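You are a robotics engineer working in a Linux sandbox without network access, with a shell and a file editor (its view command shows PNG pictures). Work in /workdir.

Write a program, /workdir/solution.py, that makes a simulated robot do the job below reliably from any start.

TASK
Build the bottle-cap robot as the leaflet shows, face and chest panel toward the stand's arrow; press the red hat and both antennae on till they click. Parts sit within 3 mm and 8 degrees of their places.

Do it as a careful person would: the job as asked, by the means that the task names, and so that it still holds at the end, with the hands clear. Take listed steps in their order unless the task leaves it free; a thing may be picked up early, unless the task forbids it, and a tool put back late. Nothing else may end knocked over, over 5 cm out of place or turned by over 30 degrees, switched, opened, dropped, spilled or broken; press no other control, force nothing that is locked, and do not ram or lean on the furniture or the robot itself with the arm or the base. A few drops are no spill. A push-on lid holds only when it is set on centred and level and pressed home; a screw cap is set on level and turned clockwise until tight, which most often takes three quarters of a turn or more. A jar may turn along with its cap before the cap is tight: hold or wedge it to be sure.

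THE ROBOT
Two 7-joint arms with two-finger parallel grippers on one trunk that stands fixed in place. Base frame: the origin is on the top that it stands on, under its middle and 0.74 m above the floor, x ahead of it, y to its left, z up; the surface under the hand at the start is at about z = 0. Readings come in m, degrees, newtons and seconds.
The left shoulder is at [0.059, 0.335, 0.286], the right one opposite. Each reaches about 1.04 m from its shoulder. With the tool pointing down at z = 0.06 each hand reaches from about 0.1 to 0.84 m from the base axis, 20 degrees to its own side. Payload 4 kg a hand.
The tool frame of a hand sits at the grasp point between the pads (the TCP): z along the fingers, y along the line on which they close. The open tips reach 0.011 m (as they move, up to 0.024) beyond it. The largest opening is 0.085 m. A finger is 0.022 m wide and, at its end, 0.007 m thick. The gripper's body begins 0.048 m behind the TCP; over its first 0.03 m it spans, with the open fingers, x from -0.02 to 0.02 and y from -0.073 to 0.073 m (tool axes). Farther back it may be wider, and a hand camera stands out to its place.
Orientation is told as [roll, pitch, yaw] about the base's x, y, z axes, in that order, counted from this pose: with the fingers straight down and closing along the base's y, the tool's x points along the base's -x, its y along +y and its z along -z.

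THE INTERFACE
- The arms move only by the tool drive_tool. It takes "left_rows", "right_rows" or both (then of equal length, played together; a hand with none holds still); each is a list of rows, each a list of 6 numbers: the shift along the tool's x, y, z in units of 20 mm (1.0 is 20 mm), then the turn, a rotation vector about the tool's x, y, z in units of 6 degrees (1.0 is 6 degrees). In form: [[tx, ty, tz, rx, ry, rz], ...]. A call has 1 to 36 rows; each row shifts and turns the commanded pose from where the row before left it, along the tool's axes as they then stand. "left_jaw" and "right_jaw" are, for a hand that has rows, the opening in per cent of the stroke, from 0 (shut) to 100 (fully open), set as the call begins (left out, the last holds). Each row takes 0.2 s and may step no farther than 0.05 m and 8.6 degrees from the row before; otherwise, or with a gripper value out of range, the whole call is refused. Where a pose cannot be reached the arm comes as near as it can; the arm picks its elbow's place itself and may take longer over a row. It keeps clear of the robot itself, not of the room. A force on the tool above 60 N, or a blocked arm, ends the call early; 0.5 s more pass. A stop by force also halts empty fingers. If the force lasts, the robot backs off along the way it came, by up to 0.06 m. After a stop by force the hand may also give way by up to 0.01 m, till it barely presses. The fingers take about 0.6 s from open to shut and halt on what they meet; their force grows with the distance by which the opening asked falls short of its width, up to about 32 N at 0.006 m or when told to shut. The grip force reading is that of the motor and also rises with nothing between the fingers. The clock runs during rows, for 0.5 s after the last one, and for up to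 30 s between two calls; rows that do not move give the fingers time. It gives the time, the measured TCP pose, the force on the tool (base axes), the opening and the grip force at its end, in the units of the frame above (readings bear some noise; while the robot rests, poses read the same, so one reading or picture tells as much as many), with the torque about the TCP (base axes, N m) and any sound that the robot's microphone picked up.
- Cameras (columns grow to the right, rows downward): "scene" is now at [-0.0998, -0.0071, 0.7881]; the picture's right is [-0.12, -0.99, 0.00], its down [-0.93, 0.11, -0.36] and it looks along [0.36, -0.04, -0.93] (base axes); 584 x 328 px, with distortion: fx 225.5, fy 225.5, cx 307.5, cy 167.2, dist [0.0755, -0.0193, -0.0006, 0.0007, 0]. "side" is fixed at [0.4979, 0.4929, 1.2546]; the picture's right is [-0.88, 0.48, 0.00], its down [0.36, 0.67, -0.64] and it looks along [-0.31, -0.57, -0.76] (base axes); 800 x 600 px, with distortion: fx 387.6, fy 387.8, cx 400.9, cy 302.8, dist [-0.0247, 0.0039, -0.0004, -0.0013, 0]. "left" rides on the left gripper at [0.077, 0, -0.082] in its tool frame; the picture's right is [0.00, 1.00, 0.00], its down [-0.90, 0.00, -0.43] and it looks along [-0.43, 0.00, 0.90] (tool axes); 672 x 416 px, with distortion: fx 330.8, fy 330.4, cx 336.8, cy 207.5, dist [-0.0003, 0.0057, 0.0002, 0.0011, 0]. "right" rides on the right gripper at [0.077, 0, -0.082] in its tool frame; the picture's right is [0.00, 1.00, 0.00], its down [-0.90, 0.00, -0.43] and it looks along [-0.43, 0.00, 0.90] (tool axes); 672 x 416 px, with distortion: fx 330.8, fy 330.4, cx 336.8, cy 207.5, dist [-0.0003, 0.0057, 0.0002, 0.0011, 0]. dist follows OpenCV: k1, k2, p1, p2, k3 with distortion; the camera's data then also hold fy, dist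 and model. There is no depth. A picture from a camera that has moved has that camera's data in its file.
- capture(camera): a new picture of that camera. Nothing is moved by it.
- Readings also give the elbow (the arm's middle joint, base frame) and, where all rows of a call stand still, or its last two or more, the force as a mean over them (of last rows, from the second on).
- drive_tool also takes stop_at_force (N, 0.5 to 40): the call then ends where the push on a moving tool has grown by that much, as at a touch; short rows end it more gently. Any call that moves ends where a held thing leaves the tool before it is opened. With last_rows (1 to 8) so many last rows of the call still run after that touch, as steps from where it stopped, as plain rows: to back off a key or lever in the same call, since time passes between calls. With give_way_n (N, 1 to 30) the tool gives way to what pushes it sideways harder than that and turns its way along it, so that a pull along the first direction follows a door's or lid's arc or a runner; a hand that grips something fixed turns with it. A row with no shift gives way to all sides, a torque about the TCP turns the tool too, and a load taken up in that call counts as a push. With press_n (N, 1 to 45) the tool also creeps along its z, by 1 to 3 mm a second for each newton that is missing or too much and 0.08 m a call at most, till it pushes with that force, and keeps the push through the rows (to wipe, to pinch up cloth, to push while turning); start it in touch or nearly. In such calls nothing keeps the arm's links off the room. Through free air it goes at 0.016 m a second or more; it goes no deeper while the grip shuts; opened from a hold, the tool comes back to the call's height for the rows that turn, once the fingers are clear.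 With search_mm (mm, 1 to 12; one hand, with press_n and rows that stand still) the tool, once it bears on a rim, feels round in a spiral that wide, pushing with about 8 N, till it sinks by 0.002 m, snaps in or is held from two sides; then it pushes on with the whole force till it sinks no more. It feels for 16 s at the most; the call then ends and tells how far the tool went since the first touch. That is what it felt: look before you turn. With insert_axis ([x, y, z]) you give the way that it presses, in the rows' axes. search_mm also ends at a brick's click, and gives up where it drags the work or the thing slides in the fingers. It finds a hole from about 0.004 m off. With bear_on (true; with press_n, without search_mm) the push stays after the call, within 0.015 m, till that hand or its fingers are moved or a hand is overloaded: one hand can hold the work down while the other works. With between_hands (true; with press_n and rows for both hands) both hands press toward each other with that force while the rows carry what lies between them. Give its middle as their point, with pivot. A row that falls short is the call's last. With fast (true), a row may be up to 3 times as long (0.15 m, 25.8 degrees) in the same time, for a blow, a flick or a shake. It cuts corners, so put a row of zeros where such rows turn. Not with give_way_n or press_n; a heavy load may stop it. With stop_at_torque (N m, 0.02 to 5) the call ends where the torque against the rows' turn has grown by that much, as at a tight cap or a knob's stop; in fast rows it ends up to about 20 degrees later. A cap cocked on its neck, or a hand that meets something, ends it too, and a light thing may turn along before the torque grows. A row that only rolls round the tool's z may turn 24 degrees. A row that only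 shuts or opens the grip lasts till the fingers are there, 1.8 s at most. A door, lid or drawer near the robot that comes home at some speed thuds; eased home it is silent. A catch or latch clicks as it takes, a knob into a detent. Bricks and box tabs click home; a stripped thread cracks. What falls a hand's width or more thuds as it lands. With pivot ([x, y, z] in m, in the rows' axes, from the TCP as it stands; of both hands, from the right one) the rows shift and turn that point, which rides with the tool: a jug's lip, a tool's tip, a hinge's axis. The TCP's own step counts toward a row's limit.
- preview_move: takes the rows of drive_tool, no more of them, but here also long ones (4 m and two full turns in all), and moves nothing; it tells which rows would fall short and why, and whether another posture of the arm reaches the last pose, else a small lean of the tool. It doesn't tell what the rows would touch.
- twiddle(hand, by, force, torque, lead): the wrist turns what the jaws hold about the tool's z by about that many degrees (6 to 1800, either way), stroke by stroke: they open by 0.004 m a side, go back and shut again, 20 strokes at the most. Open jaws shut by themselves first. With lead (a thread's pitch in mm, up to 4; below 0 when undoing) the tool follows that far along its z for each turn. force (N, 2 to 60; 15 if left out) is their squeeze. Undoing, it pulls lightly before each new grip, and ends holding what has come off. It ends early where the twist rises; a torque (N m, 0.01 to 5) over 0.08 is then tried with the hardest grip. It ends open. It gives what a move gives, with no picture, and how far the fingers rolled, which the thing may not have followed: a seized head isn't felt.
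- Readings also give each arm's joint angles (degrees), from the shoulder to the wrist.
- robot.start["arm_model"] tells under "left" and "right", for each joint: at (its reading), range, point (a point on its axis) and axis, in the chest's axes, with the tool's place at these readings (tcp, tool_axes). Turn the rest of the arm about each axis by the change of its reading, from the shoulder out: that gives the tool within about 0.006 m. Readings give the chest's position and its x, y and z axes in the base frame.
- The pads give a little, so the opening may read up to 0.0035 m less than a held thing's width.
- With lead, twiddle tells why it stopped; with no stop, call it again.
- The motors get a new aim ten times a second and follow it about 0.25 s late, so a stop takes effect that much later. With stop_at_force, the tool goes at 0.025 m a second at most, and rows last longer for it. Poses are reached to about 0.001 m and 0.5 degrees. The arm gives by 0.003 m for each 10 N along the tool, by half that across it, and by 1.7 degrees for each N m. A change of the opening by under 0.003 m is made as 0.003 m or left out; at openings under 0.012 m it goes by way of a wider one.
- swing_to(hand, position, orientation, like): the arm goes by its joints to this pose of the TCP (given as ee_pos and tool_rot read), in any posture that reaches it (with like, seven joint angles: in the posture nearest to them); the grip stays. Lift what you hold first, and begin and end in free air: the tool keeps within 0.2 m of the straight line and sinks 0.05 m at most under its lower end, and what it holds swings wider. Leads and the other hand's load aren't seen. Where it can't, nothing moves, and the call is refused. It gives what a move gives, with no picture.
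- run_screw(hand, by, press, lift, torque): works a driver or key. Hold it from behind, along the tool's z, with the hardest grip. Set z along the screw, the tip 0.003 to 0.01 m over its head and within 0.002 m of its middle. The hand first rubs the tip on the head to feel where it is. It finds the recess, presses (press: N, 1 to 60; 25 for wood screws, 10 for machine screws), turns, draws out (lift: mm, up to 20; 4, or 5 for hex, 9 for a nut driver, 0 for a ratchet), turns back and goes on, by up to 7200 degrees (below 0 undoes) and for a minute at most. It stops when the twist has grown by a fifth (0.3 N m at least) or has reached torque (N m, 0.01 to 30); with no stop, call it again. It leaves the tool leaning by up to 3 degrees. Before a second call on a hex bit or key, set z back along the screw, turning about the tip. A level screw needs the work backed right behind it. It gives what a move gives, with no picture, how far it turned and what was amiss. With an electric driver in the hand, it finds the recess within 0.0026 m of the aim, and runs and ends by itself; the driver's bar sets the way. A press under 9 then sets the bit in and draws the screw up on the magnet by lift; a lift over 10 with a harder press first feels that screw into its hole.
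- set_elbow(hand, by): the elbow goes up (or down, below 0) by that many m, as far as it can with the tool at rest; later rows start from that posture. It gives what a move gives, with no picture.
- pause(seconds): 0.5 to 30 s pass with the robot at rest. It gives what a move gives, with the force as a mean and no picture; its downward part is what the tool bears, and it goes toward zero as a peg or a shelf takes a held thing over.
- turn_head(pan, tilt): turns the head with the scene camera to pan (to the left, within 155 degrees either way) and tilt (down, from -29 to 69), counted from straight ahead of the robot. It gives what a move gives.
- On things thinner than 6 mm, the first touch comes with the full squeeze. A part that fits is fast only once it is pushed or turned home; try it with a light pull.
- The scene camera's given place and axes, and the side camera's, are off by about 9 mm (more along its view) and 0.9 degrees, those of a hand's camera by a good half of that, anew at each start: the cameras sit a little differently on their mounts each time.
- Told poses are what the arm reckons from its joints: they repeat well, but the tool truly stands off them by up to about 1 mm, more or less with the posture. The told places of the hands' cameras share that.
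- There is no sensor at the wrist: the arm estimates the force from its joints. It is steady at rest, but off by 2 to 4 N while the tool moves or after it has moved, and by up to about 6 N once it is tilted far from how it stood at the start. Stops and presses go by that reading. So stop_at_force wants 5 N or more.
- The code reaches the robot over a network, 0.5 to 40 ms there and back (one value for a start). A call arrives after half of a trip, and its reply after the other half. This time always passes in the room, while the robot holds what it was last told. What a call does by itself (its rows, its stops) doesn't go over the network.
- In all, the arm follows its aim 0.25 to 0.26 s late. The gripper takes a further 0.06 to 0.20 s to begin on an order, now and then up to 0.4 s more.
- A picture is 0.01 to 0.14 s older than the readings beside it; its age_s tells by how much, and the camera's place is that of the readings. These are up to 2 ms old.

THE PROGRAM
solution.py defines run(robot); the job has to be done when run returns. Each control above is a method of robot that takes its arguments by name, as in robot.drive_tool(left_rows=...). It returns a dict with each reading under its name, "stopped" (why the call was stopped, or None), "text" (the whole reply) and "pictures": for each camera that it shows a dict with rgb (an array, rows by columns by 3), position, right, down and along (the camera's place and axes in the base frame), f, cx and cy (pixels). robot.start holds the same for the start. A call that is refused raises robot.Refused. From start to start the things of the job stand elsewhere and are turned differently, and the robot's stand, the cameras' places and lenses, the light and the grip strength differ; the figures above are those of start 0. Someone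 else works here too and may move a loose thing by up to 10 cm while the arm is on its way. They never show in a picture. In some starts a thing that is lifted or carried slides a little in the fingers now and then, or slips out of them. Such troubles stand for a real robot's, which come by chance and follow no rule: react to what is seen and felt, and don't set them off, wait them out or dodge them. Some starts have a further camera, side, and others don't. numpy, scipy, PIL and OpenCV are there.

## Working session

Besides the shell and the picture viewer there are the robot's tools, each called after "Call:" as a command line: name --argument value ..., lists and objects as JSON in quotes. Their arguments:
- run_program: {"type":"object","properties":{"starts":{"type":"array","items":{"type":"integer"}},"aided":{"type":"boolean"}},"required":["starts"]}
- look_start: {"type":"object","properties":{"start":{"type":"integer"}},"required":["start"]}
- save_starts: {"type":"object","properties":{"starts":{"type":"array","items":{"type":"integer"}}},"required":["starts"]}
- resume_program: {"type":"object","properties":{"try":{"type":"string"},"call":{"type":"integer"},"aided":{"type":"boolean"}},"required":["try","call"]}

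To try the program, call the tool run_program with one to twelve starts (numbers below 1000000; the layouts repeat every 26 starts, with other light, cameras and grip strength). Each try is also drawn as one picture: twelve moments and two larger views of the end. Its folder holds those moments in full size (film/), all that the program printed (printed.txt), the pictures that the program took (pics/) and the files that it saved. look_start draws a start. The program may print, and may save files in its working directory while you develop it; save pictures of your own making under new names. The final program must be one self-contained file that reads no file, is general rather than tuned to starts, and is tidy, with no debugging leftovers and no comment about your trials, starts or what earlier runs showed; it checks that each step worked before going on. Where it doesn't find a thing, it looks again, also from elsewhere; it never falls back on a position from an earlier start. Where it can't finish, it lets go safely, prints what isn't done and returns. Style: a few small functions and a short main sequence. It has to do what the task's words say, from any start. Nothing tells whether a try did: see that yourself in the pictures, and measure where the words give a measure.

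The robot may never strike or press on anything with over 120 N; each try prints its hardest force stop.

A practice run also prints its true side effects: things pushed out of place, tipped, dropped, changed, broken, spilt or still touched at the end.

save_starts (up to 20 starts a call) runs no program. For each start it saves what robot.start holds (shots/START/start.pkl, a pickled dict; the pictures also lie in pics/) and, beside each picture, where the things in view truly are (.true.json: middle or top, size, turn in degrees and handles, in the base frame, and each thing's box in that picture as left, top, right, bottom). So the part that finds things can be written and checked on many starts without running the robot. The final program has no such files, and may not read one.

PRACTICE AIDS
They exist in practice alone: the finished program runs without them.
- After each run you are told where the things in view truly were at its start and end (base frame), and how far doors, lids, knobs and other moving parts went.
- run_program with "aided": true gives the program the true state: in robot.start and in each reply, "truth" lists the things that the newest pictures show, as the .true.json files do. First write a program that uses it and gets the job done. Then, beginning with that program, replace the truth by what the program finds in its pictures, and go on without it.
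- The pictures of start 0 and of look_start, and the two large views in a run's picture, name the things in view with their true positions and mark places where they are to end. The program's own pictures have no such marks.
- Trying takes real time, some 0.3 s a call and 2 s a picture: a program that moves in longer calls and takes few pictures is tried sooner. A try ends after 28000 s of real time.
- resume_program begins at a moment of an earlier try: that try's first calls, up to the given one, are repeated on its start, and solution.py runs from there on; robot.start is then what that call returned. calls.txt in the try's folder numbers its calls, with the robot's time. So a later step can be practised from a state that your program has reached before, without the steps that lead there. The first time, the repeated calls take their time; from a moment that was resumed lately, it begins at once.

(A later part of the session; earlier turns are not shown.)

```bash
cd /workdir && wc -l src/*.py && cat src/g_job.py
```

```text
  183 src/a_geometry.py
  218 src/b_parts.py
  269 src/c_vision.py
  136 src/d_arm.py
  325 src/e_bench.py
  133 src/f_plan.py
  279 src/g_job.py
   85 src/z_dev.py
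 1628 total
# ---------------------------------------------------------------- the work

TAPS = [(0, 0), *[(radius * np.cos(a), radius * np.sin(a)) for radius in (1.3, 2.5) for a in np.arange(6) * np.pi / 3 + radius]]


def grip_of(arm):
    return Grip(arm.held.back, arm.width, 0)


def look_closely(bench, thing, shots):
    """The part as fresh pictures show it; the last of them must not tell against it."""
    bench.review(shots, thing.kind)
    for found in bench.loose:
        if found.kind is thing.kind and alike(found, thing):
            borne, due = support(found.shape, found.pose, shots[-1:], bench.things(found))[0]
            if borne > 0.3 * due - 4:
                return found
            bench.loose.remove(found)
    raise Snag(f'the {thing.kind.name} is not where it was')


def take(bench, plan):
    """Picks a part up, after a close look at it."""
    arm, kind, grip = bench.use(plan.arm), plan.thing.kind, plan.grip
    arm.jaws(plan.take.opening)
    height = plan.thing.high[2] + 12 - bottom(hand(plan.take.tool, grip.width))
    above = raised(plan.take.tool, height)
    faces = [] if kind.round else bench.circle(arm, plan.thing.middle, 260)
    thing = look_closely(bench, plan.thing, faces + bench.peeks(arm, above) + bench.shoot(arm, above))
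    places = [(cost + norm(between(pose @ grip.pose, arm.tool)) / 15, pose) for cost, pose in spins(kind, thing.pose)]
    hold = best_hold(bench, arm, grip, places, thing.low[2], thing)
    if hold.cost == np.inf:
        raise Snag(f'there is no room to take the {kind.name} that way')
    if hold.opening != plan.take.opening:
        arm.jaws(hold.opening)
    bench.go(arm, raised(hold.tool, height))
    if arm.feel(hold.tool) > 3:
        raise Snag(f'the fingers met something on the way to the {kind.name}')
    arm.jaws(0)
    if abs(arm.opening - grip.width) > 3:
        arm.jaws(hold.opening)
        raise Snag(f'the fingers did not close on the {kind.name}')
    bench.loose.remove(thing)
    bench.lifted = kind
    arm.held, arm.width, arm.pick = Thing(kind, inv(grip.pose)), arm.opening, arm.tool
    bench.rise(arm)


def lay_down(bench, arm, put=None):
    """Puts the held part down on the tray."""
    kind = arm.held.kind
    holds = (best_hold(bench, arm, grip_of(arm), spins(kind, raised(there.pose, 1)), TRAY_FLOOR)
             for there in clear_spots(bench, arm.held, [kind.rests[0], *kind.falls]))
    put = put or next((hold for hold in holds if hold.cost < np.inf), None)
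    if not put:
        raise Lost(f'there is no room to put the {kind.name} down')
    bench.go(arm, raised(put.tool, 30))
    arm.feel(put.tool)
    bench.loose += arm.burden(arm.tool)
    arm.jaws(put.opening)
    bench.rise(arm)


def drag(bench, thing):
    """Drags a part out of a tight spot, under the tips of the shut fingers."""
    arm = bench.nearest(thing.middle)[0]
    thing = look_closely(bench, thing, bench.circle(arm, thing.middle, 190))
    bench.loose.remove(thing)
    cost, *way = way_out(bench, thing)
    bench.loose.append(thing)
    if cost == np.inf:
        raise Lost(f'the {thing.kind.name} lies where the fingers cannot get at it')
    arm, tool, stroke, bench.loose[-1] = way
    bench.use(arm).jaws(0)
    bench.go(arm, raised(tool, 30))
    arm.feel(raised(tool, -6))
    arm.push(shift(*stroke) @ raised(arm.tool, -2), 10)
    bench.rise(arm)


def fetch(bench, step):
    """Gets a part into a hand, in a grip that can set it on; gives the arm."""
    for _ in range(6):
        things, places = bench.find(step.kind), seats(step, bench.seat(step))
        plan = best_plan(bench, [plan for thing in things for plan in takes(bench, thing, step.kind.grips)], places)
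        detour = by_cost(way_round(bench, thing, places) for thing in things)[0] if plan.cost > FAIR_COST else NO_PLAN
        best = by_cost([detour, plan])[0]
        if best.cost == np.inf:
            drag(bench, things[0])
            continue
        try:
            take(bench, best)
        except Snag:
            bench.failed.append(best.take.tool)
            raise
        if best is plan:
            return plan.arm
        lay_down(bench, detour.arm, detour.put)
    raise Lost(f'the {step.kind.name} does not come to lie well')


def as_held(arm, shot):
    """The part as it lies in the fingers, where it may have slid down or swung; None if it isn't seen."""
    shot, kind, found = shot.in_hand(), arm.held.kind, []
    play = np.diag((0.3, 1.8, 0.3, 6, 2, 6) if kind is ANTENNA else (0.3, 0.6, 0.3, 0.3, 0.8, 0.3))
    for slide, tool in [(0, arm.tool), *product((2, 5, 8, 12, 17), (arm.tool, arm.pick))]:
        down = -tool[2, :3] * (1, 0, 1)
        ways = np.vstack([play, [*down * min(slide, 2), 0, 0, 0]])
        pose = fit(kind.shape, shift(*down * slide) @ arm.held.pose, [shot], ways, (), (12, 8, 5, 3, 2, 2))
        borne, due = support(kind.shape, pose, [shot])[0]
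        if borne > 0.35 * due:
            found.append((-borne * (1 if slide else 1.2), pose))
        if borne > 0.65 * due and not slide:
            break
    return Thing(kind, by_cost(found)[0][1]) if found else None


def over_seat(step, seat, tool, held):
    """The tool pose that would have the held part in its seat, spun no more than need be."""
    if step.kind.round:
        now = inv(seat) @ tool @ held.pose
        seat = seat @ turn('z', np.degrees(np.arctan2(now[1, 0] - now[0, 1], now[0, 0] + now[1, 1])))
    return seat @ held.back


def slide_on(arm, step, home, drop):
    """Lowers the held part over its dowel or into its hole; where it doesn't go on, it is lifted again."""
    mouth = raised(home, step.entry)
    arm.glide(raised(mouth, 3), 25)
    arm.push(raised(mouth, -6), 12, stop_at_force=14)
    if mouth[2, 3] - arm.tool[2, 3] > 3.7:
        arm.clicked = False
        if step.clicks:
            press(arm, 20)
        else:
            arm.feel(raised(home, drop))
        if arm.clicked or mouth[2, 3] - arm.tool[2, 3] > (5 if step.clicks else 12):
            return True
    arm.glide(raised(mouth, 14), 25)
    return False


def thread(bench, arm, step, home, drop):
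    """Aims the held part by sight and feels round for the way on; tells whether it went on."""
    for x, y in TAPS:
        shots = bench.peeks(arm, raised(home, step.entry + 14))
        held = shots and as_held(arm, shots[-1])
        if held:
            home = over_seat(step, bench.seat(step), arm.tool, held)
        shots += bench.shoot(arm, raised(home, step.entry + 14))
        if step.base not in bench.locate(shots):
            bench.relocate()
            raise Snag(f'the {step.base.name} is not where it was')
        held = as_held(arm, shots[-1])
        if not held:
            break
        arm.held, home = held, over_seat(step, bench.seat(step), arm.tool, held)
        bench.go(arm, raised(home, step.entry + 10))
        if slide_on(arm, step, shift(x, y) @ home, drop):
            return True
    return False


def press(arm, force):
    """Bears down in small steps, staying over the same spot, till there is a click or the force is reached."""
    spot = arm.tool
    while not arm.clicked and arm.load < force and spot[2, 3] - arm.aim[2, 3] < force:
        arm.push(shift(*spot[:2, 3] - arm.tool[:2, 3], -2) @ arm.aim, 10)
    arm.push(raised(spot, arm.tool[2, 3] - spot[2, 3]), 20)


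def press_top(bench, step):
    """Presses a part home with the tips of the shut fingers; gives the arm."""
    places = spins(step.kind, raised(bench.seat(step), step.kind.shape.high[2] + 8))
    arm, hold = best_arm(bench, POKES, places)
    bench.go(bench.use(arm), raised(hold.tool, 30))
    arm.jaws(0)
    arm.clicked = False
    arm.feel(raised(hold.tool, -9))
    press(arm, 50)
    arm.glide(raised(hold.tool, 20), 60)
    arm.jaws(60)
    if not arm.clicked:
        raise Snag(f'the {step.kind.name} does not click')
    return arm


def set_on(bench, step):
    """Fetches a part, sets it in its place and lets go; gives the arm."""
    arm = next((arm for arm in bench.arms if arm.held), None) or fetch(bench, step)
    hold = best_hold(bench, arm, grip_of(arm), seats(step, bench.seat(step)), 0)
    if hold.cost < np.inf:
        drop = (inv(bench.seat(step)) @ hold.tool @ arm.held.pose)[2, 3]
        bench.failed.append(hold.tool)
        if thread(bench, arm, step, raised(hold.tool, -drop), drop):
            bench.failed.pop()
            arm.jaws(hold.opening)
            arm.push(raised(arm.aim, step.entry + 14 - drop), 60)
            return arm
    lay_down(bench, arm)
    raise Snag(f'the {step.kind.name} does not go on as it is held')


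def in_place(bench, step, shots):
    """Whether pictures show a part in its seat."""
    shape, seat, others = step.kind.shape, bench.seat(step), bench.things()
    pose = fit(shape, seat, shots, np.array([2, 2, 1, 1, 1, 5]), others)
    off, lean = norm(apply(pose, shape.middle) - apply(seat, shape.middle)), norm(between(seat, pose)[:2])
    borne, due = support(shape, pose, shots, others).sum(0)
    return borne > 0.3 * due + 3 and off < 3 and lean < 8


def sits(bench, arm, step):
    """Looks whether the part has come to sit; if need be, from more sides."""
    shots = [arm.look()] + bench.peek(arm, arm.tool, 1)
    for yaw in (180, 90, 270, None):
        bench.locate(shots)
        if in_place(bench, step, shots):
            return True
        shots += bench.view(arm, bench.seat(step)[:3, 3], 200, yaw) if yaw else []
    bench.last_seen[step.kind] = bench.built[0].middle
    return False


def do(bench, step):
    """One step of the leaflet."""
    for _ in range(4):
        arm = persist(set_on, bench, step)
        if persist(sits, bench, arm, step):
            if not step.clicks or arm.clicked or persist(sits, bench, persist(press_top, bench, step), step):
                bench.built.append(Thing(step.kind, bench.seat(step)))
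                bench.lifted = None
                return
    raise Lost(f'the {step.kind.name} does not stay in its place')


def square_head(bench):
    """Looks whether the head, which is free on its dowel, faces the way of the arrow, and turns it if not."""
    index = [thing.kind for thing in bench.built].index(HEAD)
    shots = bench.circle(bench.nearest(bench.built[index].middle)[0], bench.built[index].middle, 220)
    bench.locate(shots)
    head = bench.built[index]
    error = between(face_first(head, shots, bench.things(head)).pose, bench.built[0].pose)[2]
    if abs(error) > 4:
        arm, hold = best_arm(bench, HEAD.grips, [(0, head.pose)], head)
        bench.use(arm).jaws(hold.opening)
        bench.go(arm, raised(hold.tool, 70))
        if arm.feel(hold.tool) < 3:
            arm.jaws(0)
            bench.move_built(index, head.pose @ turn('z', np.clip(error, -45, 45)))
            arm.push(bench.built[index].pose @ head.back @ arm.aim, 10)
            arm.jaws(hold.opening)
        raise Snag('the head does not face the way of the arrow')


def withdraw(bench):
    """Puts down what is still held and parks the arms."""
    for arm in bench.arms:
        bench.rise(arm)
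        if arm.held:
            lay_down(bench, arm)
    for arm in bench.arms:
        bench.use(arm)


def run(robot):
    bench = Bench(robot)
    try:
        bench.survey()
        for step in STEPS:
            do(bench, step)
        persist(square_head, bench)
    except (Snag, Lost) as reason:
        left_out = [step.kind.name for step in STEPS[max(0, len(bench.built) - 1):]]
        print(f'Not finished: {reason}. Parts not set on: {", ".join(left_out) or "none"}.')
    try:
        persist(withdraw, bench)
    except Lost as reason:
        print(f'The hands are not clear: {reason}.')
```

```bash
cd /workdir && cat src/e_bench.py
```

```text
# ---------------------------------------------------------------- the workplace

WALL = blank(slab(100, 1800, 0, 900, x=50), pitch=200)
BASE = blank(lathe((62, 0), (62, 340), sides=16))
POLE = blank(np.vstack([slab(100, 100, 0, 1, x=-30), slab(100, 120, 850, 851, x=-100)]), pitch=20)
RIM = [slab(306, 4, 0, 14, y=y) for y in (-106, 106)] + [slab(4, 216, 0, 14, x=x) for x in (-151, 151)]
RIM_AND_BLOCKS = blank(*RIM, *BLOCKS, pitch=4)
LEAFLET = blank(np.array([[x, y, z] for x in (-360, 260) for y, z in ((128, 0), (224, 275), (380, 275), (380, 0))]), pitch=25)
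UP = np.array([0, 0, 1])
SLANTS = [apply(turn('yz', angles), UP) for angles in product((30, 60), range(0, 360, 45))]
# Ways round for a swing: three joint angles of a drawn-in arm, how far the forearm has turned by then,
# and from which to which part of its turn the shoulder keeps to them.
DRAWN_IN = [(10, 95, 70), (-5, 115, 50), (20, 65, 80), (0, 95, 20), (-10, 130, 60)]
VIAS = [(*posture, roll, *part) for part, posture, roll in product([(0.5, 0.5), (0, 0), (1, 1), (0, 1)], DRAWN_IN, (0.5, 0, 1))]
VIAS += list(np.random.default_rng(0).uniform((-30, 50, 15, 0, -0.2, 0.5), (45, 135, 100, 1, 0.5, 1.2), (60, 6)))


def way_points(first, last, lift, bend, pitch, roll, *parts):
    """The joint angles on a way round from the first to the last."""
    turned = [first + (last - first) * (part, 0, 1, 0, roll, 0, 0.5) for part in sorted(set(parts))]
    return [joints * (1, 0, 1, 0, 1, 0, 1) + (0, lift, 0, bend, 0, pitch, 0) for joints in turned]


def around_tray(pose):
    """The tray's rim and blocks, and the leaflet and the wall behind it."""
    if pose[0, 1] < 0:
        pose = pose @ turn('z', 180)
    pose = shift(*pose[:3, 3]) @ turn('z', np.degrees(np.arctan2(pose[1, 0], pose[0, 0])))
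    return [Placed(RIM_AND_BLOCKS, pose), Placed(LEAFLET, pose), Placed(WALL, shift(pose[0, 3] + 375))]


def side_wall(y):
    return Placed(WALL, shift(y=y) @ turn('z', 90))


def apart(a, b):
    return norm(a.middle - b.middle) > 10 and clearance([a], [b], 1) > -3


def bottom(shapes):
    return min(shape.low[2] for shape in shapes)


def persist(action, bench, *details):
    """Tries something again where it goes wrong, the hands drawn back in between."""
    for _ in range(8):
        try:
            return action(bench, *details)
        except Snag as snag:
            reason = snag
            for arm in bench.arms:
                bench.rise(arm)
    raise Lost(reason)


class Bench:
    """What stands where, and how the arms get about among it and look at it."""

    def __init__(self, robot):
        self.arms = [Arm(robot, 'right'), Arm(robot, 'left')]
        self.loose, self.built, self.scenery = [], [], []
        self.trunk = [Placed(BASE, shift(*arm.shoulder[:2])) for arm in self.arms] + [Placed(POLE, shift())]
        left = self.arms[1]
        self.wall = side_wall(max(450, *[shape.high[1] + 30 for shape in left.bulk(left.joints, 85)]))
        self.ceiling = 280   # what hasn't been seen may reach this high
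        self.last_seen, self.failed, self.lifted, self.cap_tray = {}, [], None, None

    def things(self, but=None):
        return [thing for thing in self.loose + self.built + self.scenery + self.trunk if thing is not but]

    def other(self, arm):
        return self.arms[arm is self.arms[0]]

    def obstacles(self, arm, but=None, parked=True):
        other = self.other(arm)
        return [*self.things(but), self.wall, *other.bulk(PARKED if parked else other.joints, 85)]

    def room(self, arm, joints, obstacles):
        """The free space round the arm and what it holds."""
        *shapes, upper_arm = arm.bulk(joints, arm.opening)
        shapes += arm.burden(shapes[0].pose)
        return min(clearance(shapes, obstacles, 16, 0), clearance([upper_arm], [self.wall], 16), bottom(shapes) - self.ceiling + 10)

    def use(self, arm):
        """Parks the other arm, high and out of the way."""
        other = self.other(arm)
        if abs(other.joints - PARKED).max() > 5:
            self.go(other, other.frames(PARKED)[-1])
        return arm

    def least_room(self, arm, path, obstacles, enough):
        """The least room along a path of joint angles; the search ends when it is no more than enough."""
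        least = np.inf
        for first, last in zip(path, path[1:]):
            for joints in np.linspace(first, last, 3 + int(max(abs(last - first) / (2, 2, 3, 2, 4, 4, 8)))):
                least = min(least, self.room(arm, joints, obstacles))
                if least <= enough:
                    return least
        return least

    def column(self, arm, tool, obstacles, way=UP):
        """A tool pose and the ones in line above it that the arm is free to rise to, each with its room."""
        column = [(self.room(arm, arm.solve(tool), obstacles), tool)]
        for higher in (shift(*way * lift) @ tool for lift in np.arange(15, 460 - tool[2, 3], 15)):
            room = self.room(arm, arm.solve(higher), obstacles)
            if arm.strain(higher) == np.inf or room < 2 <= column[-1][0] or (way is not UP and room < min(2, column[0][0])):
                break
            column.append((room, higher))
        return column

    def route(self, arm, starts, ends, obstacles):
        """The lowest of the starts and ends between which a swing is clear, and its joint angles."""
        best, lowest = (-np.inf,), min(starts[0][2, 3], ends[0][2, 3])
        for level, via in chain(product(np.arange(0, 460, 25) + lowest, [None]), product((lowest + 50, 200, 300), VIAS)):
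            start, end = (next((tool for tool in tools if tool[2, 3] > level - 1), tools[-1]) for tools in (starts, ends))
            path = [arm.joints if start is arm.tool else arm.solve(start), arm.solve(end)]
            if via is not None:
                path[1:1] = way_points(*path, *via)
                if any(arm.frames(joints)[-1][2, 3] < 200 or abs(joints[0]) > JOINT_LIMITS[0] for joints in path[1:-1]):
                    continue
            least = self.least_room(arm, path, obstacles, best[0])
            if least > best[0]:
                best = least, start, path[1:], end
            if best[0] > (15 if via is None else 8):
                break
        if best[0] < 2:
            raise Barred(f'the {arm.side} arm has no free way')
        return best[1:]

    def go(self, arm, goal):
        """Moves the tool to a pose, straight if that is short and clear, else over the top.

        Close to the trunk, the arm keeps clear of it by itself.
        """
        forearm = arm.bulk(arm.joints, 0)[3:4]
        obstacles = [o for o in self.obstacles(arm, parked=False) if o not in self.trunk or clearance(forearm, [o]) > 8]
        way, rotation = goal[:3, 3] - arm.tool[:3, 3], between(arm.tool, goal)
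        line = [shift(*way * part) @ arm.tool @ twist([0, 0, 0, *rotation * part]) for part in np.linspace(0, 1, 12)[1:]]
        tight = (arm.strain(tool) == np.inf or self.room(arm, arm.solve(tool), obstacles) < 4 for tool in line)
        if norm(way) > 180 or norm(rotation) > 12 or any(tight):
            starts, ends = ([tool for _, tool in self.column(arm, pose, obstacles)] for pose in (arm.tool, goal))
            start, path, end = self.route(arm, starts, ends, obstacles)
            if start is not arm.tool:
                arm.push(start, 120)
                _, path, end = self.route(arm, [arm.tool], ends, obstacles)
            for joints in path:
                arm.swing(joints)
            if end is goal:
                return
        arm.glide(goal)

    def rise(self, arm):
        """Goes up till the hand and what it holds are free: straight if it can, else backward or at a slant."""
        obstacles = self.obstacles(arm)
        straight = self.column(arm, arm.tool, obstacles)
        others = (step for way in (-arm.tool[:3, 2], *SLANTS) for step in self.column(arm, arm.tool, obstacles, way))
        tool = next((tool for room, tool in chain(straight, others) if room > 12), straight[-1][1])
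        if tool is not arm.tool:
            arm.push(tool, 60)

    def shoot(self, arm, tool):
        """A picture from a tool pose, as a list."""
        self.go(arm, tool)
        return [arm.look()]

    def look_from(self, arm, options):
        """A picture from the cheapest of the (cost, tool pose) options that is free, as a list."""
        obstacles, options = self.obstacles(arm), by_cost((cost + arm.strain(tool), tool) for cost, tool in options)
        free = (tool for cost, tool in options if cost < np.inf and self.room(arm, arm.solve(tool), obstacles) > 10)
        for tool in islice(free, 2):
            with suppress(Barred):
                return self.shoot(self.use(arm), tool)
        return []

    def view(self, arm, target, distance, yaw):
        """A picture of a point; at yaw 180 the camera looks toward its own shoulder."""
        bearing = np.degrees(np.arctan2(*(target[:2] - arm.shoulder[:2])[::-1]))
        options = []
        for swivel, lean, way, scale in product((0, -25, 25), (0, 15, 30), range(0, 360, 60), (1, 1.15, 1.4)):
            tool = turn('z', bearing + yaw + swivel) @ turn('ZYZ', (way, lean, -way)) @ DOWN
            tool[:3, 3] = target - apply(tool @ arm.mount, (0, 0, distance * scale))
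            options.append((abs(swivel) / 30 + lean / 20 + 4 * (scale - 1), tool))
        return self.look_from(arm, options)

    def circle(self, arm, target, distance, yaws=(300, 180, 60)):
        return [shot for yaw in yaws for shot in self.view(arm, target, distance, yaw)]

    def nearest(self, point):
        """The arms, the one nearer to a point first."""
        return sorted(self.arms, key=lambda arm: norm(arm.shoulder - point))

    def peek(self, arm, tool, side):
        """A picture past the fingers, from beside a tool pose, of what lies ahead of it."""
        options = [(lift / 40 + abs(back - 50) / 30 + abs(aside - 35) / 25, raised(tool @ shift(-back, side * aside, -25), lift))
                   for lift, back, aside in product((0, 15, 30, 50, 80, 120), (50, 25, 0), (35, 15))]
        return self.look_from(arm, options)

    def peeks(self, arm, tool):
        return self.peek(arm, tool, 1) + self.peek(arm, tool, -1)

    def base(self, step):
        return next(thing for thing in self.built if thing.kind is step.base)

    def seat(self, step):
        return self.base(step).pose @ step.seat

    def move_built(self, first, pose):
        """Gives a built thing a new pose; those set on after it go along."""
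        move = pose @ self.built[first].back
        self.built[first:] = [Thing(thing.kind, move @ thing.pose) for thing in self.built[first:]]

    def locate(self, shots):
        """Follows the stand, the body and the head in pictures; gives the kinds that were seen."""
        seen = []
        for index, kind in enumerate(thing.kind for thing in self.built):
            if kind in PLAY:
                others = self.things(self.built[index])
                pose = fit(kind.shape, self.built[index].pose, shots, np.array(PLAY[kind]), others, (12, 8, 5, 3, 2, 2))
                if confirmed(support(kind.shape, pose, shots, others)):
                    self.move_built(index, pose)
                    seen.append(kind)
        return seen

    def missing(self, kind):
        held = [arm.held for arm in self.arms if arm.held]
        return sum(step.kind is kind for step in STEPS) - sum(thing.kind is kind for thing in self.loose + self.built + held)

    def review(self, shots, wanted=None):
        """Brings the tray and the loose parts up to date with pictures, and looks in them for missing parts."""
        found, others = [], self.loose + self.built
        tray = fit(TRAY.shape, self.scenery[0].pose, shots, np.array([2, 2, 0.5, 0.01, 0.01, 0.5]), others)
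        if confirmed(support(TRAY.shape, tray, shots, others), 2):
            self.scenery = around_tray(tray)
        for thing in list(self.loose):
            shape, others = thing.shape, self.things(thing)
            pose = fit(shape, thing.pose, shots, doubt_at_rest(thing.pose), others, (12, 8, 5, 3, 2))
            lengths = support(shape, pose, shots, others)
            in_view = sum(shot.shows(thing.skin[thing.skin[:, 2] > thing.middle[2]], others).mean() > 0.7 for shot in shots)
            if in_view > 1 or (in_view and not confirmed(lengths)) or (thing.kind is wanted and confirmed(lengths, 2)):
                self.loose.remove(thing)
                self.last_seen[thing.kind] = thing.middle
                if confirmed(lengths, 2):
                    found.append((evidence(lengths), Thing(thing.kind, pose)))
        if wanted:
            found += detect(wanted, shots, [t for t in self.things() if t.shape is not wanted.shape], fallen=wanted is self.lifted)
        self.admit(found, shots)
        for kind in PARTS:
            if self.missing(kind):
                self.admit(detect(kind, shots, self.things(), fallen=kind is self.lifted), shots)

    def admit(self, found, shots):
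        """Takes in things by the weight of their evidence, unless their place or number is taken."""
        for _, thing in sorted(found, key=lambda pair: -pair[0]):
            outside = all(fixed.distance([thing.middle], 1) > 0 for fixed in self.scenery)
            if self.missing(thing.kind) and outside and all(apart(thing, other) for other in self.loose + self.built):
                self.loose.append(face_first(thing, shots, self.things()))

    def sweep(self, near):
        """Pairs of pictures of ever farther places, starting near a point."""
        places = [near, *[np.array([x, y, 10]) for x in (-20, 110, 260, 410) for y in range(-620, 500, 160)]]
        for place in sorted(places, key=lambda place: norm(place - near)):
            for arm in self.nearest(place):
                shots = [] if self.other(arm).held else self.circle(arm, place, 330, (220, 140, 60))
                if len(shots) > 1:
                    yield shots
                    break

    def find(self, kind):
        """The loose parts of a kind; those that have gone from sight are searched for."""
        sweep = self.sweep(self.last_seen.get(kind, self.scenery[0].middle))
        while self.missing(kind):
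            shots = next(sweep, None)
            if not shots:
                raise Lost(f'the {kind.name} is not to be seen')
            self.review(shots)
        return [thing for thing in self.loose if thing.kind is kind]

    def sight(self, kind, shots):
        """The best sighting of the stand or the tray in any one picture."""
        for shots in chain([shots], self.sweep(np.array([300, -200, 10]))):
            found = [pair for shot in shots for pair in detect(kind, [shot], times=1)]
            if found:
                return max(found, key=lambda pair: pair[0])[1]
        raise Lost(f'the {kind.name} is not to be seen')

    def relocate(self):
        """Finds the stand again, with all that is on it."""
        self.move_built(0, self.sight(STAND, []).pose)

    def study_stand(self, arm):
        """Looks at the stand from all round, and calibrates the arm's camera on it; gives the pictures."""
        shots, told = self.circle(arm, apply(self.built[0].pose, (0, 0, 20)), 270, (320, 250, 180, 110, 40)), arm.mount
        sightings = {shot: found[0][1].pose for shot in shots for found in [detect(STAND, [shot], times=1)] if found}
        if len(sightings) > 2:
            stand = calibrate(arm, list(sightings.items()))
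            if confirmed(support(STAND.shape, stand, list(sightings)), len(sightings)):
                self.built = [Thing(STAND, stand)]
                return shots
        arm.mount = told
        self.built = [self.sight(STAND, shots[-1:])]
        raise Snag('the views of the stand do not agree')

    def survey(self):
        """Looks over the table with both hands, for the stand, the tray and all the parts."""
        for arm in self.arms:
            arm.push(raised(arm.tool, max(0, self.ceiling + 30 - arm.tool[2, 3])), 120)
        shots = []
        for arm, bearings in zip(self.arms[::-1], ((0, -30, -60), (60, 30, 0, -35, -70))):
            for bearing in bearings:
                shots += self.view(arm, apply(shift(*arm.shoulder[:2]) @ turn('z', bearing), (270, 0, 0)), 420, 180)
        self.built = [self.sight(STAND, shots)]
        self.scenery = around_tray(self.sight(TRAY, shots).pose)
        self.ceiling = 140
        for arm in self.arms:
            shots += persist(Bench.study_stand, self, arm)
        tray = self.sight(TRAY, shots).pose
        self.scenery = around_tray(fit(TRAY.shape, tray, shots, doubt_at_rest(tray)))
        self.review(shots)
        self.wall = side_wall(max([450] + [thing.middle[1] + 190 for thing in self.loose]))
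        for kind in PARTS:
            self.find(kind)
        self.cap_tray = np.mean([thing.middle[:2] for thing in self.loose if thing.kind in CAPS], axis=0)
        self.ceiling = 14
```

```bash
cd /workdir && cat src/a_geometry.py src/b_parts.py
```

```text
"""Builds the bottle-cap robot on its stand, in the order of the leaflet.

Things are found by fitting their outlines to the pictures of the hand cameras. Each part is
measured in the fingers, together with its seat, just before it goes on, and looked at afterwards.
Lengths are in mm and angles in degrees; a pose is a 4 x 4 matrix in the base frame.
"""
import copy
from collections import namedtuple
from contextlib import suppress
from dataclasses import dataclass
from functools import lru_cache
from itertools import chain, islice, product

import cv2
import numpy as np
from numpy.linalg import inv, norm
from scipy.spatial import ConvexHull
from scipy.spatial.transform import Rotation


class Snag(Exception):
    """An attempt went wrong; the step may be tried again."""


class Barred(Snag):
    """The arm cannot get to a pose."""


class Lost(Exception):
    """The job cannot go on."""


# ---------------------------------------------------------------- geometry

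def shift(x=0, y=0, z=0):
    pose = np.eye(4)
    pose[:3, 3] = x, y, z
    return pose


def turn(axes, angles):
    pose = np.eye(4)
    pose[:3, :3] = Rotation.from_euler(axes, angles, degrees=True).as_matrix()
    return pose


def twist(change):
    """The pose for a small shift and a rotation vector, six numbers in all."""
    pose = shift(*change[:3])
    pose[:3, :3] = cv2.Rodrigues(np.radians(change[3:]))[0]
    return pose


def apply(pose, points):
    return np.asarray(points) @ pose[:3, :3].T + pose[:3, 3]


def raised(pose, height):
    return shift(z=height) @ pose


def between(a, b):
    """The rotation vector that turns pose a into pose b, in a's axes."""
    return Rotation.from_matrix(a[:3, :3].T @ b[:3, :3]).as_rotvec(degrees=True)


def unit(vectors):
    return vectors / np.maximum(norm(vectors, axis=-1, keepdims=True), 1e-12)


def ramp(value, zero, one):
    return np.clip((value - zero) / (one - zero), 0, 1)


def lathe(*profile, x=0, y=0, sides=24):
    """Corners of a round solid from (radius, height) pairs."""
    angles = np.arange(sides) * 2 * np.pi / sides
    ring = np.c_[np.cos(angles), np.sin(angles)] * 2 / (1 + np.cos(np.pi / sides))
    return np.vstack([np.c_[ring * radius + (x, y), np.full(sides, z)] for radius, z in profile])


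def slab(width, depth, bottom, top, corner=0, x=0, y=0):
    """Corners of a box whose upright edges may be rounded."""
    arc = np.radians(np.linspace(0, 90, 7))
    quarter = np.c_[width / 2 - corner + corner * np.cos(arc), depth / 2 - corner + corner * np.sin(arc)]
    return np.array([[x + a * u, y + b * v, z] for (u, v), a, b, z in product(quarter, (1, -1), (1, -1), (bottom, top))])


def mark(outline, z):
    """A flat mark or hole, seen only from above."""
    outline = np.asarray(outline, float)[:, :2]
    return np.vstack([np.c_[outline, np.full(len(outline), z + 0.02)], [*outline.mean(0), z + 0.1]])


def disc(radius, z, x=0, y=0):
    return mark(lathe((radius, 0), x=x, y=y, sides=16), z)


def ball(radius, z):
    return lathe(*[(radius * np.sin(a), z + radius * np.cos(a)) for a in np.linspace(0.15, np.pi - 0.15, 8)], sides=16)


def dowel(bottom, top, x=0):
    return lathe((3, bottom), (3, top - 3), (1.8, top - 0.4), x=x, sides=12)


def edge_samples(hull, pitch):
    """Rows of point, direction, the normals of both faces and length, along a hull's edges."""
    normals = hull.equations[:, :3]
    for face, (triangle, neighbours) in enumerate(zip(hull.simplices, hull.neighbors)):
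        for corner, other in enumerate(neighbours):
            if other > face and normals[face] @ normals[other] < 1 - 1e-7:
                a, b = hull.points[np.delete(triangle, corner)]
                count = max(1, round(norm(b - a) / pitch))
                for part in (np.arange(count) + 0.5) / count:
                    yield [*(a + part * (b - a)), *unit(b - a), *normals[face], *normals[other], norm(b - a) / count]


class Shape:
    """A rigid form made of (colour, corners) convex solids; those of colour None aren't looked for."""

    def __init__(self, *solids, pitch=2.5):
        hulls = [ConvexHull(corners) for _, corners in solids]
        boxes = [np.c_[np.r_[np.eye(3), -np.eye(3)], np.r_[-hull.max_bound, hull.min_bound]] for hull in hulls]
        planes = [np.unique(np.r_[hull.equations, box].round(6), axis=0) for hull, box in zip(hulls, boxes)]
        self.planes = np.vstack(planes)
        self.first_plane = np.cumsum([0] + [len(p) for p in planes[:-1]])
        edges = [np.array(list(edge_samples(hull, pitch))) for hull in hulls]
        counts = [len(e) for e in edges]
        self.points, self.along, self.face_a, self.face_b, self.length = np.split(np.vstack(edges), [3, 6, 9, 12], axis=1)
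        self.colour = np.repeat([colour or '' for colour, _ in solids], counts)
        self.corners = np.vstack([hull.points[hull.vertices] for hull in hulls])
        skin = np.vstack([self.corners, self.points])
        self.skin = skin[np.unique(np.round(skin / 2), axis=0, return_index=True)[1]]
        self.low, self.high = self.corners.min(0), self.corners.max(0)
        self.middle, self.radius = (self.low + self.high) / 2, norm(self.high - self.low) / 2

    def hides(self, eye, points, grow):
        """Which of the points the shape, grown by so much, hides from the eye."""
        rate = (points - eye) @ self.planes[:, :3].T + 1e-12
        crossing = (grow - self.planes[:, :3] @ eye - self.planes[:, 3]) / rate
        enter = np.maximum.reduceat(np.where(rate < 0, crossing, 0), self.first_plane, axis=1)
        leave = np.minimum.reduceat(np.where(rate > 0, crossing, 1), self.first_plane, axis=1)
        return (np.minimum(leave, 1) - np.maximum(enter, 0) > 0.004).any(1)

    def outline(self, eye):
        """The edge samples that the eye sees, and which of them lie on a silhouette."""
        a, b = (((eye - self.points) * face).sum(1) > 0 for face in (self.face_a, self.face_b))
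        sharp = (self.face_a * self.face_b).sum(1) < 0.5
        seen = np.flatnonzero(((a != b) | (a & sharp)) & (self.colour != ''))
        seen = seen[~self.hides(eye, self.points[seen], -0.03)]
        return seen, (a != b)[seen]


class Placed:
    """A shape at a pose."""

    def __init__(self, shape, pose):
        self.shape, self.pose, self.back = shape, pose, inv(pose)
        self.middle, self.skin = apply(pose, shape.middle), apply(pose, shape.skin)
        corners = apply(pose, shape.corners)
        self.low, self.high = corners.min(0), corners.max(0)

    def distance(self, points, far):
        """The least distance of points from the shape (below 0 inside it), but at most far."""
        shape, points = self.shape, apply(self.back, points)
        points = points[(abs(points - shape.middle) < shape.high - shape.middle + far).all(1)]
        over = points @ shape.planes[:, :3].T + shape.planes[:, 3]
        return np.maximum.reduceat(over, shape.first_plane, axis=1).min(initial=far)


def clearance(shapes, obstacles, far=20, touch=-np.inf):
    """The least distance between two lists of placed shapes, but at most far; the search ends at touch."""
    low, high = np.array([o.low for o in obstacles]), np.array([o.high for o in obstacles])
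    for shape in shapes:
        for near in np.flatnonzero(((low < shape.high + far) & (high > shape.low - far)).all(1)):
            other = obstacles[near]
            far = min(far, other.distance(shape.skin, max(far, 0)), shape.distance(other.skin, max(far, 0)))
            if far <= touch:
                return far
    return far


# ---------------------------------------------------------------- the hand and the kit

def blank(*solids, pitch=8):
    """A shape that only has to be kept clear of."""
    return Shape(*[(None, corners) for corners in solids], pitch=pitch)


def fingertip(opening):
    """How far the tips reach beyond the tool point."""
    return np.sqrt(54 ** 2 - (opening - 13) ** 2 / 4) - 29.8


@lru_cache(maxsize=None)
def fingers(opening):
    pad, tip = opening / 2, fingertip(opening)
    finger = [(pad, tip), (pad + 7, tip), (pad + 13, tip - 11), (pad + 15, tip - 40), (pad, tip - 40)]
    links = [(pad + 2, tip - 42), (pad + 20, tip - 38), (pad + 34, tip - 48),
             (50 + pad / 2, -58), (50 + pad / 2, -85), (8, -48), (8, -85)]
    solids = [np.array([[x, side * y, z] for x in (-half, half) for y, z in profile])
              for half, profile in ((11, finger), (19, links)) for side in (1, -1)]
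    return blank(*solids, pitch=6)


PALM = blank(slab(40, 70, -85, -48), slab(24, 40, -125, -75, x=-44), slab(39, 46, -118, -72, x=81), slab(50, 96, -175, -118, x=58))
WRIST = blank(lathe((38, -78), (48, -160), (48, -360), sides=12), pitch=16)
SIGHT = (-0.6, 0, 0.8)   # from the camera to the fingertips
Grip = namedtuple('Grip', 'pose width cost')   # the tool's pose in the part's frame


def poor_view(tool):
    """A cost for the camera's not looking down on what is in the fingers."""
    return ramp(tool[2, :3] @ SIGHT, -0.8, 0)


def grips(width, angle, tip_x, tip_z, cost):
    """The grips, camera to either side, with the tool tilted by angle from the part's downward axis."""
    tools = [shift(tip_x, 0, tip_z) @ turn('xzy', (180, camera, -angle)) @ shift(z=-fingertip(width)) for camera in (0, 180)]
    return [Grip(tool, width, cost + poor_view(tool)) for tool in tools]


def side_on(found):
    """Favours the grips in which the camera sees the far end of a long part."""
    return [grip._replace(cost=grip.cost + 4 * ramp(-grip.pose[2, :3] @ SIGHT, 0.81, 0.95)) for grip in found]


def top_grips(width, lowest, cost=0):
    """Grips from above, the fingers' lowest corner at the given height."""
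    return [grip for angle in (0, 15, 25, 35)
            for grip in grips(width, angle, min(angle, 5), lowest + 11 * np.sin(np.radians(angle)), cost + angle / 20)]


def both_ways(found):
    return found + [grip._replace(pose=turn('z', 180) @ grip.pose) for grip in found]


def side_grips(width, height, bite, angles=(45, 60, 75, 90, 105, 120, 135), cost=0):
    """Grips for a lying part: a corner of the pads goes bite past its axis, the contact centred at height."""
    found = []
    for angle in angles:
        slope = np.radians(min(angle, 180 - angle))
        corner = (min(bite * np.tan(slope), 22 * np.sin(slope)) - bite / np.tan(slope)) / 2
        along = (corner - 11 * np.sin(slope)) * (1 if angle <= 90 else -1)
        found += grips(width, angle, bite - 11 * np.cos(slope), height + along, cost + abs(angle - 45) / 60)
    return found


def end_grips(length):
    """Grips that take a lying part by its two ends, in the middle of the pads or near a corner."""
    across = shift(z=length / 2) @ turn('x', 90)
    return [g._replace(pose=across @ g.pose) for aside in (0, -8, 8) for g in grips(length, 90, 3, aside, 1 + abs(aside) / 16)]


def ball_grips(width, height, angles):
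    """Grips for a lying part by a ball on its axis, which comes near the pads' lowest corner."""
    found = []
    for angle in angles:
        sin, cos = np.sin(np.radians(angle)), np.cos(np.radians(angle))
        aside = -7.3 * np.sign(90 - angle) if angle != 90 else 6
        depth = (4.8 - (11 - abs(aside)) * abs(cos)) / sin
        found += grips(width, angle, aside * cos + depth * sin, height + aside * sin - depth * cos, 2.5)
    return found


def tipping_grips(width, height, spin):
    """Slanting grips about the middle of a box, to turn it upright."""
    found = [grip for slope in np.radians((45, 60, 75, 90, 135))
             for grip in grips(width, np.degrees(slope), 8 * np.sin(slope), height - 8 * np.cos(slope), 0)]
    return both_ways([grip._replace(pose=turn('z', spin) @ grip.pose) for grip in found])


POKES = [grip._replace(pose=turn('x', lean) @ shift(y=7 * np.sign(lean)) @ grip.pose, cost=abs(lean) / 10)
         for lean in (0, 20, -20) for grip in grips(0, 0, 0, 0, 0)]   # the shut fingertips, down on a point


@dataclass(eq=False)
class Kind:
    name: str
    shape: Shape
    seeds: list = ()    # (colour, middle, least and greatest area) of patches that give it away
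    rests: list = ()    # the poses in which it may lie on the table, the steadiest first
    grips: list = ()
    rescues: list = ()  # further grips, good enough to get it out of a tight spot
    falls: list = ()    # further ways up in which it may land
    round: bool = False

    def landings(self):
        """The poses that it may be in after a fall, flat or leaning on something."""
        leans = [turn('xy', angles) for angles in ((0, 0), (15, 0), (-15, 0), (0, 15), (0, -15))]
        poses = [lean @ pose for pose in [*self.rests, *self.falls] for lean in leans]
        return [raised(pose, -Placed(self.shape, pose).low[2]) for pose in poses] if self.rests[0][2, 2] > 0.9 else self.rests


class Thing(Placed):
    def __init__(self, kind, pose):
        super().__init__(kind.shape, pose)
        self.kind = kind


def lying(tilt, height):
    return shift(z=height) @ turn('y', tilt)


def cap(name, colour, radius, height, lowest):
    shape = Shape((colour, lathe((radius - 0.8, 0), (radius, 1), (radius, height - 1.3), (radius - 1, height - 0.2))),
                  ('hole', disc(3.75, height - 0.2)))
    return Kind(name, shape, [(colour, (0, 0, height / 2), radius ** 2, 8 * radius ** 2)], [shift(), lying(90, radius)],
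                top_grips(2 * radius, lowest) + side_grips(2 * radius, height / 2, 9, cost=1), end_grips(height), round=True)


def facing(corners):
    """A mark put on the front (-y) of a part."""
    return apply(turn('x', 90), corners)


STAND = Kind(
    'stand', Shape((None, slab(124, 80, 0, 15.6, 21.5)), ('green', slab(119.2, 74.9, 16.1, 16.2, 19.5)),
                   ('wood', dowel(16.2, 102, -22.1)), ('wood', dowel(16.2, 102, 22.1)),
                   ('white', mark([(-4.1, -12), (4.1, -12), (4.1, -22.1), (-4.1, -22.1)], 16.2)),
                   ('white', mark([(-11.4, -22.1), (11.4, -22.1), (0, -35.5)], 16.2))),
    seeds=[('green', (0, 0, 16), 2500, 11000)],
    rests=[shift()])
TRAY_FLOOR = 4
BLOCKS = [slab(side, side, TRAY_FLOOR, top, x=x, y=-55)
          for x, side, top in ((-115, 23.3, 28), (-55, 23.3, 28), (0, 15.7, 15.7), (50.5, 15.7, 15.7))]
TRAY = Kind(
    'tray', Shape(('wood', slab(306, 216, 13.4, 13.5, 12)), *[('wood', block) for block in BLOCKS], pitch=4),
    seeds=[('wood', (0, 0, 4), 20000, 80000)],
    rests=[shift()])
WIDE_CAP = cap('wide cap', 'black', 19, 14, 4)
BLUE_LEG = cap('blue leg piece', 'blue', 15, 24, 9)
ORANGE_LEG = cap('orange leg piece', 'orange', 15, 24, 9)
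NECK = cap('neck cap', 'purple', 15, 12, 2.5)
BODY = Kind(
    'body', Shape(('yellow', np.vstack([slab(70, 36.2, 0, 60, 1.5), slab(75, 41.2, 2.5, 57.5, 4)])),
                  ('wood', slab(132.2, 21.8, 60, 65)), ('wood', dowel(65, 127)),
                  ('hole', disc(6.9, 65, -53.2)), ('hole', disc(6.9, 65, 53.2)),
                  ('black', facing(mark(slab(59, 44.2, 0, 1, 4, y=28.4), 20.6)))),
    seeds=[('yellow', (0, 0, 35), 700, 7000)],
    rests=[shift()],
    grips=both_ways(grips(42, 0, 26, 45, 0.5) + grips(42, 15, -14, 45, 0.3) + grips(42, 30, -14, 45, 1.5)),
    rescues=tipping_grips(75, 25, 90),
    falls=[turn('x', 90), turn('x', -90)])
HEAD = Kind(
    'head', Shape(('white', slab(60.2, 42, 0, 40)), ('spot', disc(4, 0) * (1, 1, -1)),
                  ('spot', disc(3.75, 40)), ('spot', disc(2.75, 40, -22.1)), ('spot', disc(2.75, 40, 22.1))),
    seeds=[('white', (0, 0, 30), 1500, 6000), ('spot', (0, 0, 40), 24, 75), ('blue', (13.5, -21, 21), 60, 220)],
    rests=[shift()],
    grips=both_ways(top_grips(42, 19)),
    rescues=tipping_grips(42, 20, 0) + tipping_grips(60, 20, 90),
    falls=[turn('x', -90), turn('y', 90), turn('x', 180)])
HAT = Kind(
    'hat', Shape(('red', lathe((11, 0), (8.1, 16.2), (6.9, 17.7)))),
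    seeds=[('red', (0, 0, 8), 150, 800)],
    rests=[shift(), lying(100, 10.8)],
    grips=top_grips(20.5, 2.5) + grips(20.5, 0, 6, 2.5, 0.5) + top_grips(19, 7, cost=1) + side_grips(20, 8, 6, cost=1),
    rescues=top_grips(18, 11.5, cost=1) + side_grips(20, 8, 2.5, cost=1) + end_grips(17.7),
    round=True)
ARM = Kind(
    'arm', Shape(('red', lathe((2.6, 0), (3.6, 1), (5.5, 7.7), (6.05, 15.4))), ('white', lathe((6.05, 15.4), (6.05, 50.2))),
                 ('red', lathe((13.8, 50.2), (13.3, 62)))),
    seeds=[('red', (0, 0, 56), 200, 1200)],
    rests=[lying(79.5, 4), lying(105, 29), shift()],
    grips=side_on(top_grips(28, 52) + side_grips(28, 56, 8, (30, 45, 60, 75, 90, 105, 120, 135))),
    rescues=[*side_grips(28, 56, 3), *side_grips(28, 65, 3, (90,)), *side_grips(28, 47, 3, (90,)), *end_grips(62),
             *[grip for height in (18, 28, 37) for grip in side_grips(12, height, 3, cost=1)]],
    round=True)
ANTENNA = Kind(
    'antenna', Shape(('wood', lathe((1.3, 0), (2.1, 1.5), (2.1, 8.5), sides=12)),
                     ('green', lathe((5.8, 8.5), (5.8, 24.6), (2.9, 30.7))), ('red', ball(5.85, 35.8))),
    seeds=[('green', (0, 0, 18), 60, 450)],
    rests=[lying(90, 5.8), lying(112, 14), lying(68, 0)],
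    grips=side_on(side_grips(11.6, 21.5, 4.8, (45,)) + side_grips(11.6, 19, 4.8, cost=0.5) + ball_grips(11.6, 35.8, (45, 60))),
    rescues=[*end_grips(41.6), *side_grips(11.6, 12, 4, cost=1), *side_grips(11.6, 19, 4, cost=1),
             *ball_grips(11.6, 35.8, (75, 90, 105, 120))],
    round=True)
# How far the things that others are set on may turn out to have moved, along and about the three axes.
PLAY = {STAND: (5, 5, 1, 0.01, 0.01, 5), BODY: (2, 2, 0.5, 0.2, 0.2, 2), HEAD: (2, 2, 0.5, 0.2, 0.2, 10)}
FRONT = np.array([[[x, -21, z] for x in range(-24, 25, 3)] for z in range(12, 31, 3)], float)   # on the face, or the chest panel
CAPS = [WIDE_CAP, BLUE_LEG, ORANGE_LEG, NECK]
PARTS = [BODY, HEAD, ARM, *CAPS, HAT, ANTENNA]

# A part's seat is given in the frame of its base. It slides down to there from the height entry above it
# and is let go at one of the heights drops.
Step = namedtuple('Step', 'kind base seat entry drops clicks')
DOWELS, ARM_HOLES = (-22.1, 22.1), (-53.2, 53.2)
STEPS = [
    *[Step(WIDE_CAP, STAND, shift(x, 0, 18), 84, (0.5, 6, 12, 16, 22), False) for x in DOWELS],
    *[Step(BLUE_LEG, STAND, shift(x, 0, 32), 70, (0.5, 6, 14), False) for x in DOWELS],
    *[Step(ORANGE_LEG, STAND, shift(x, 0, 56), 46, (0.5, 6, 14), False) for x in DOWELS],
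    Step(BODY, STAND, shift(z=80), 22, (0,), False),
    *[Step(ARM, BODY, shift(x, 0, 14.8), 50.2, (0.5, 4, 9, 15, 22), False) for x in ARM_HOLES],
    Step(NECK, BODY, shift(z=65), 62, (0.5, 4, 10), False),
    Step(HEAD, BODY, shift(z=77), 50, (0,), False),
    Step(HAT, HEAD, shift(z=40), 10, (1.5, 3), True),
    *[Step(ANTENNA, HEAD, shift(x, 0, 31.5), 8.5, (1.5, 3, 4.5), True) for x in DOWELS],
]
```

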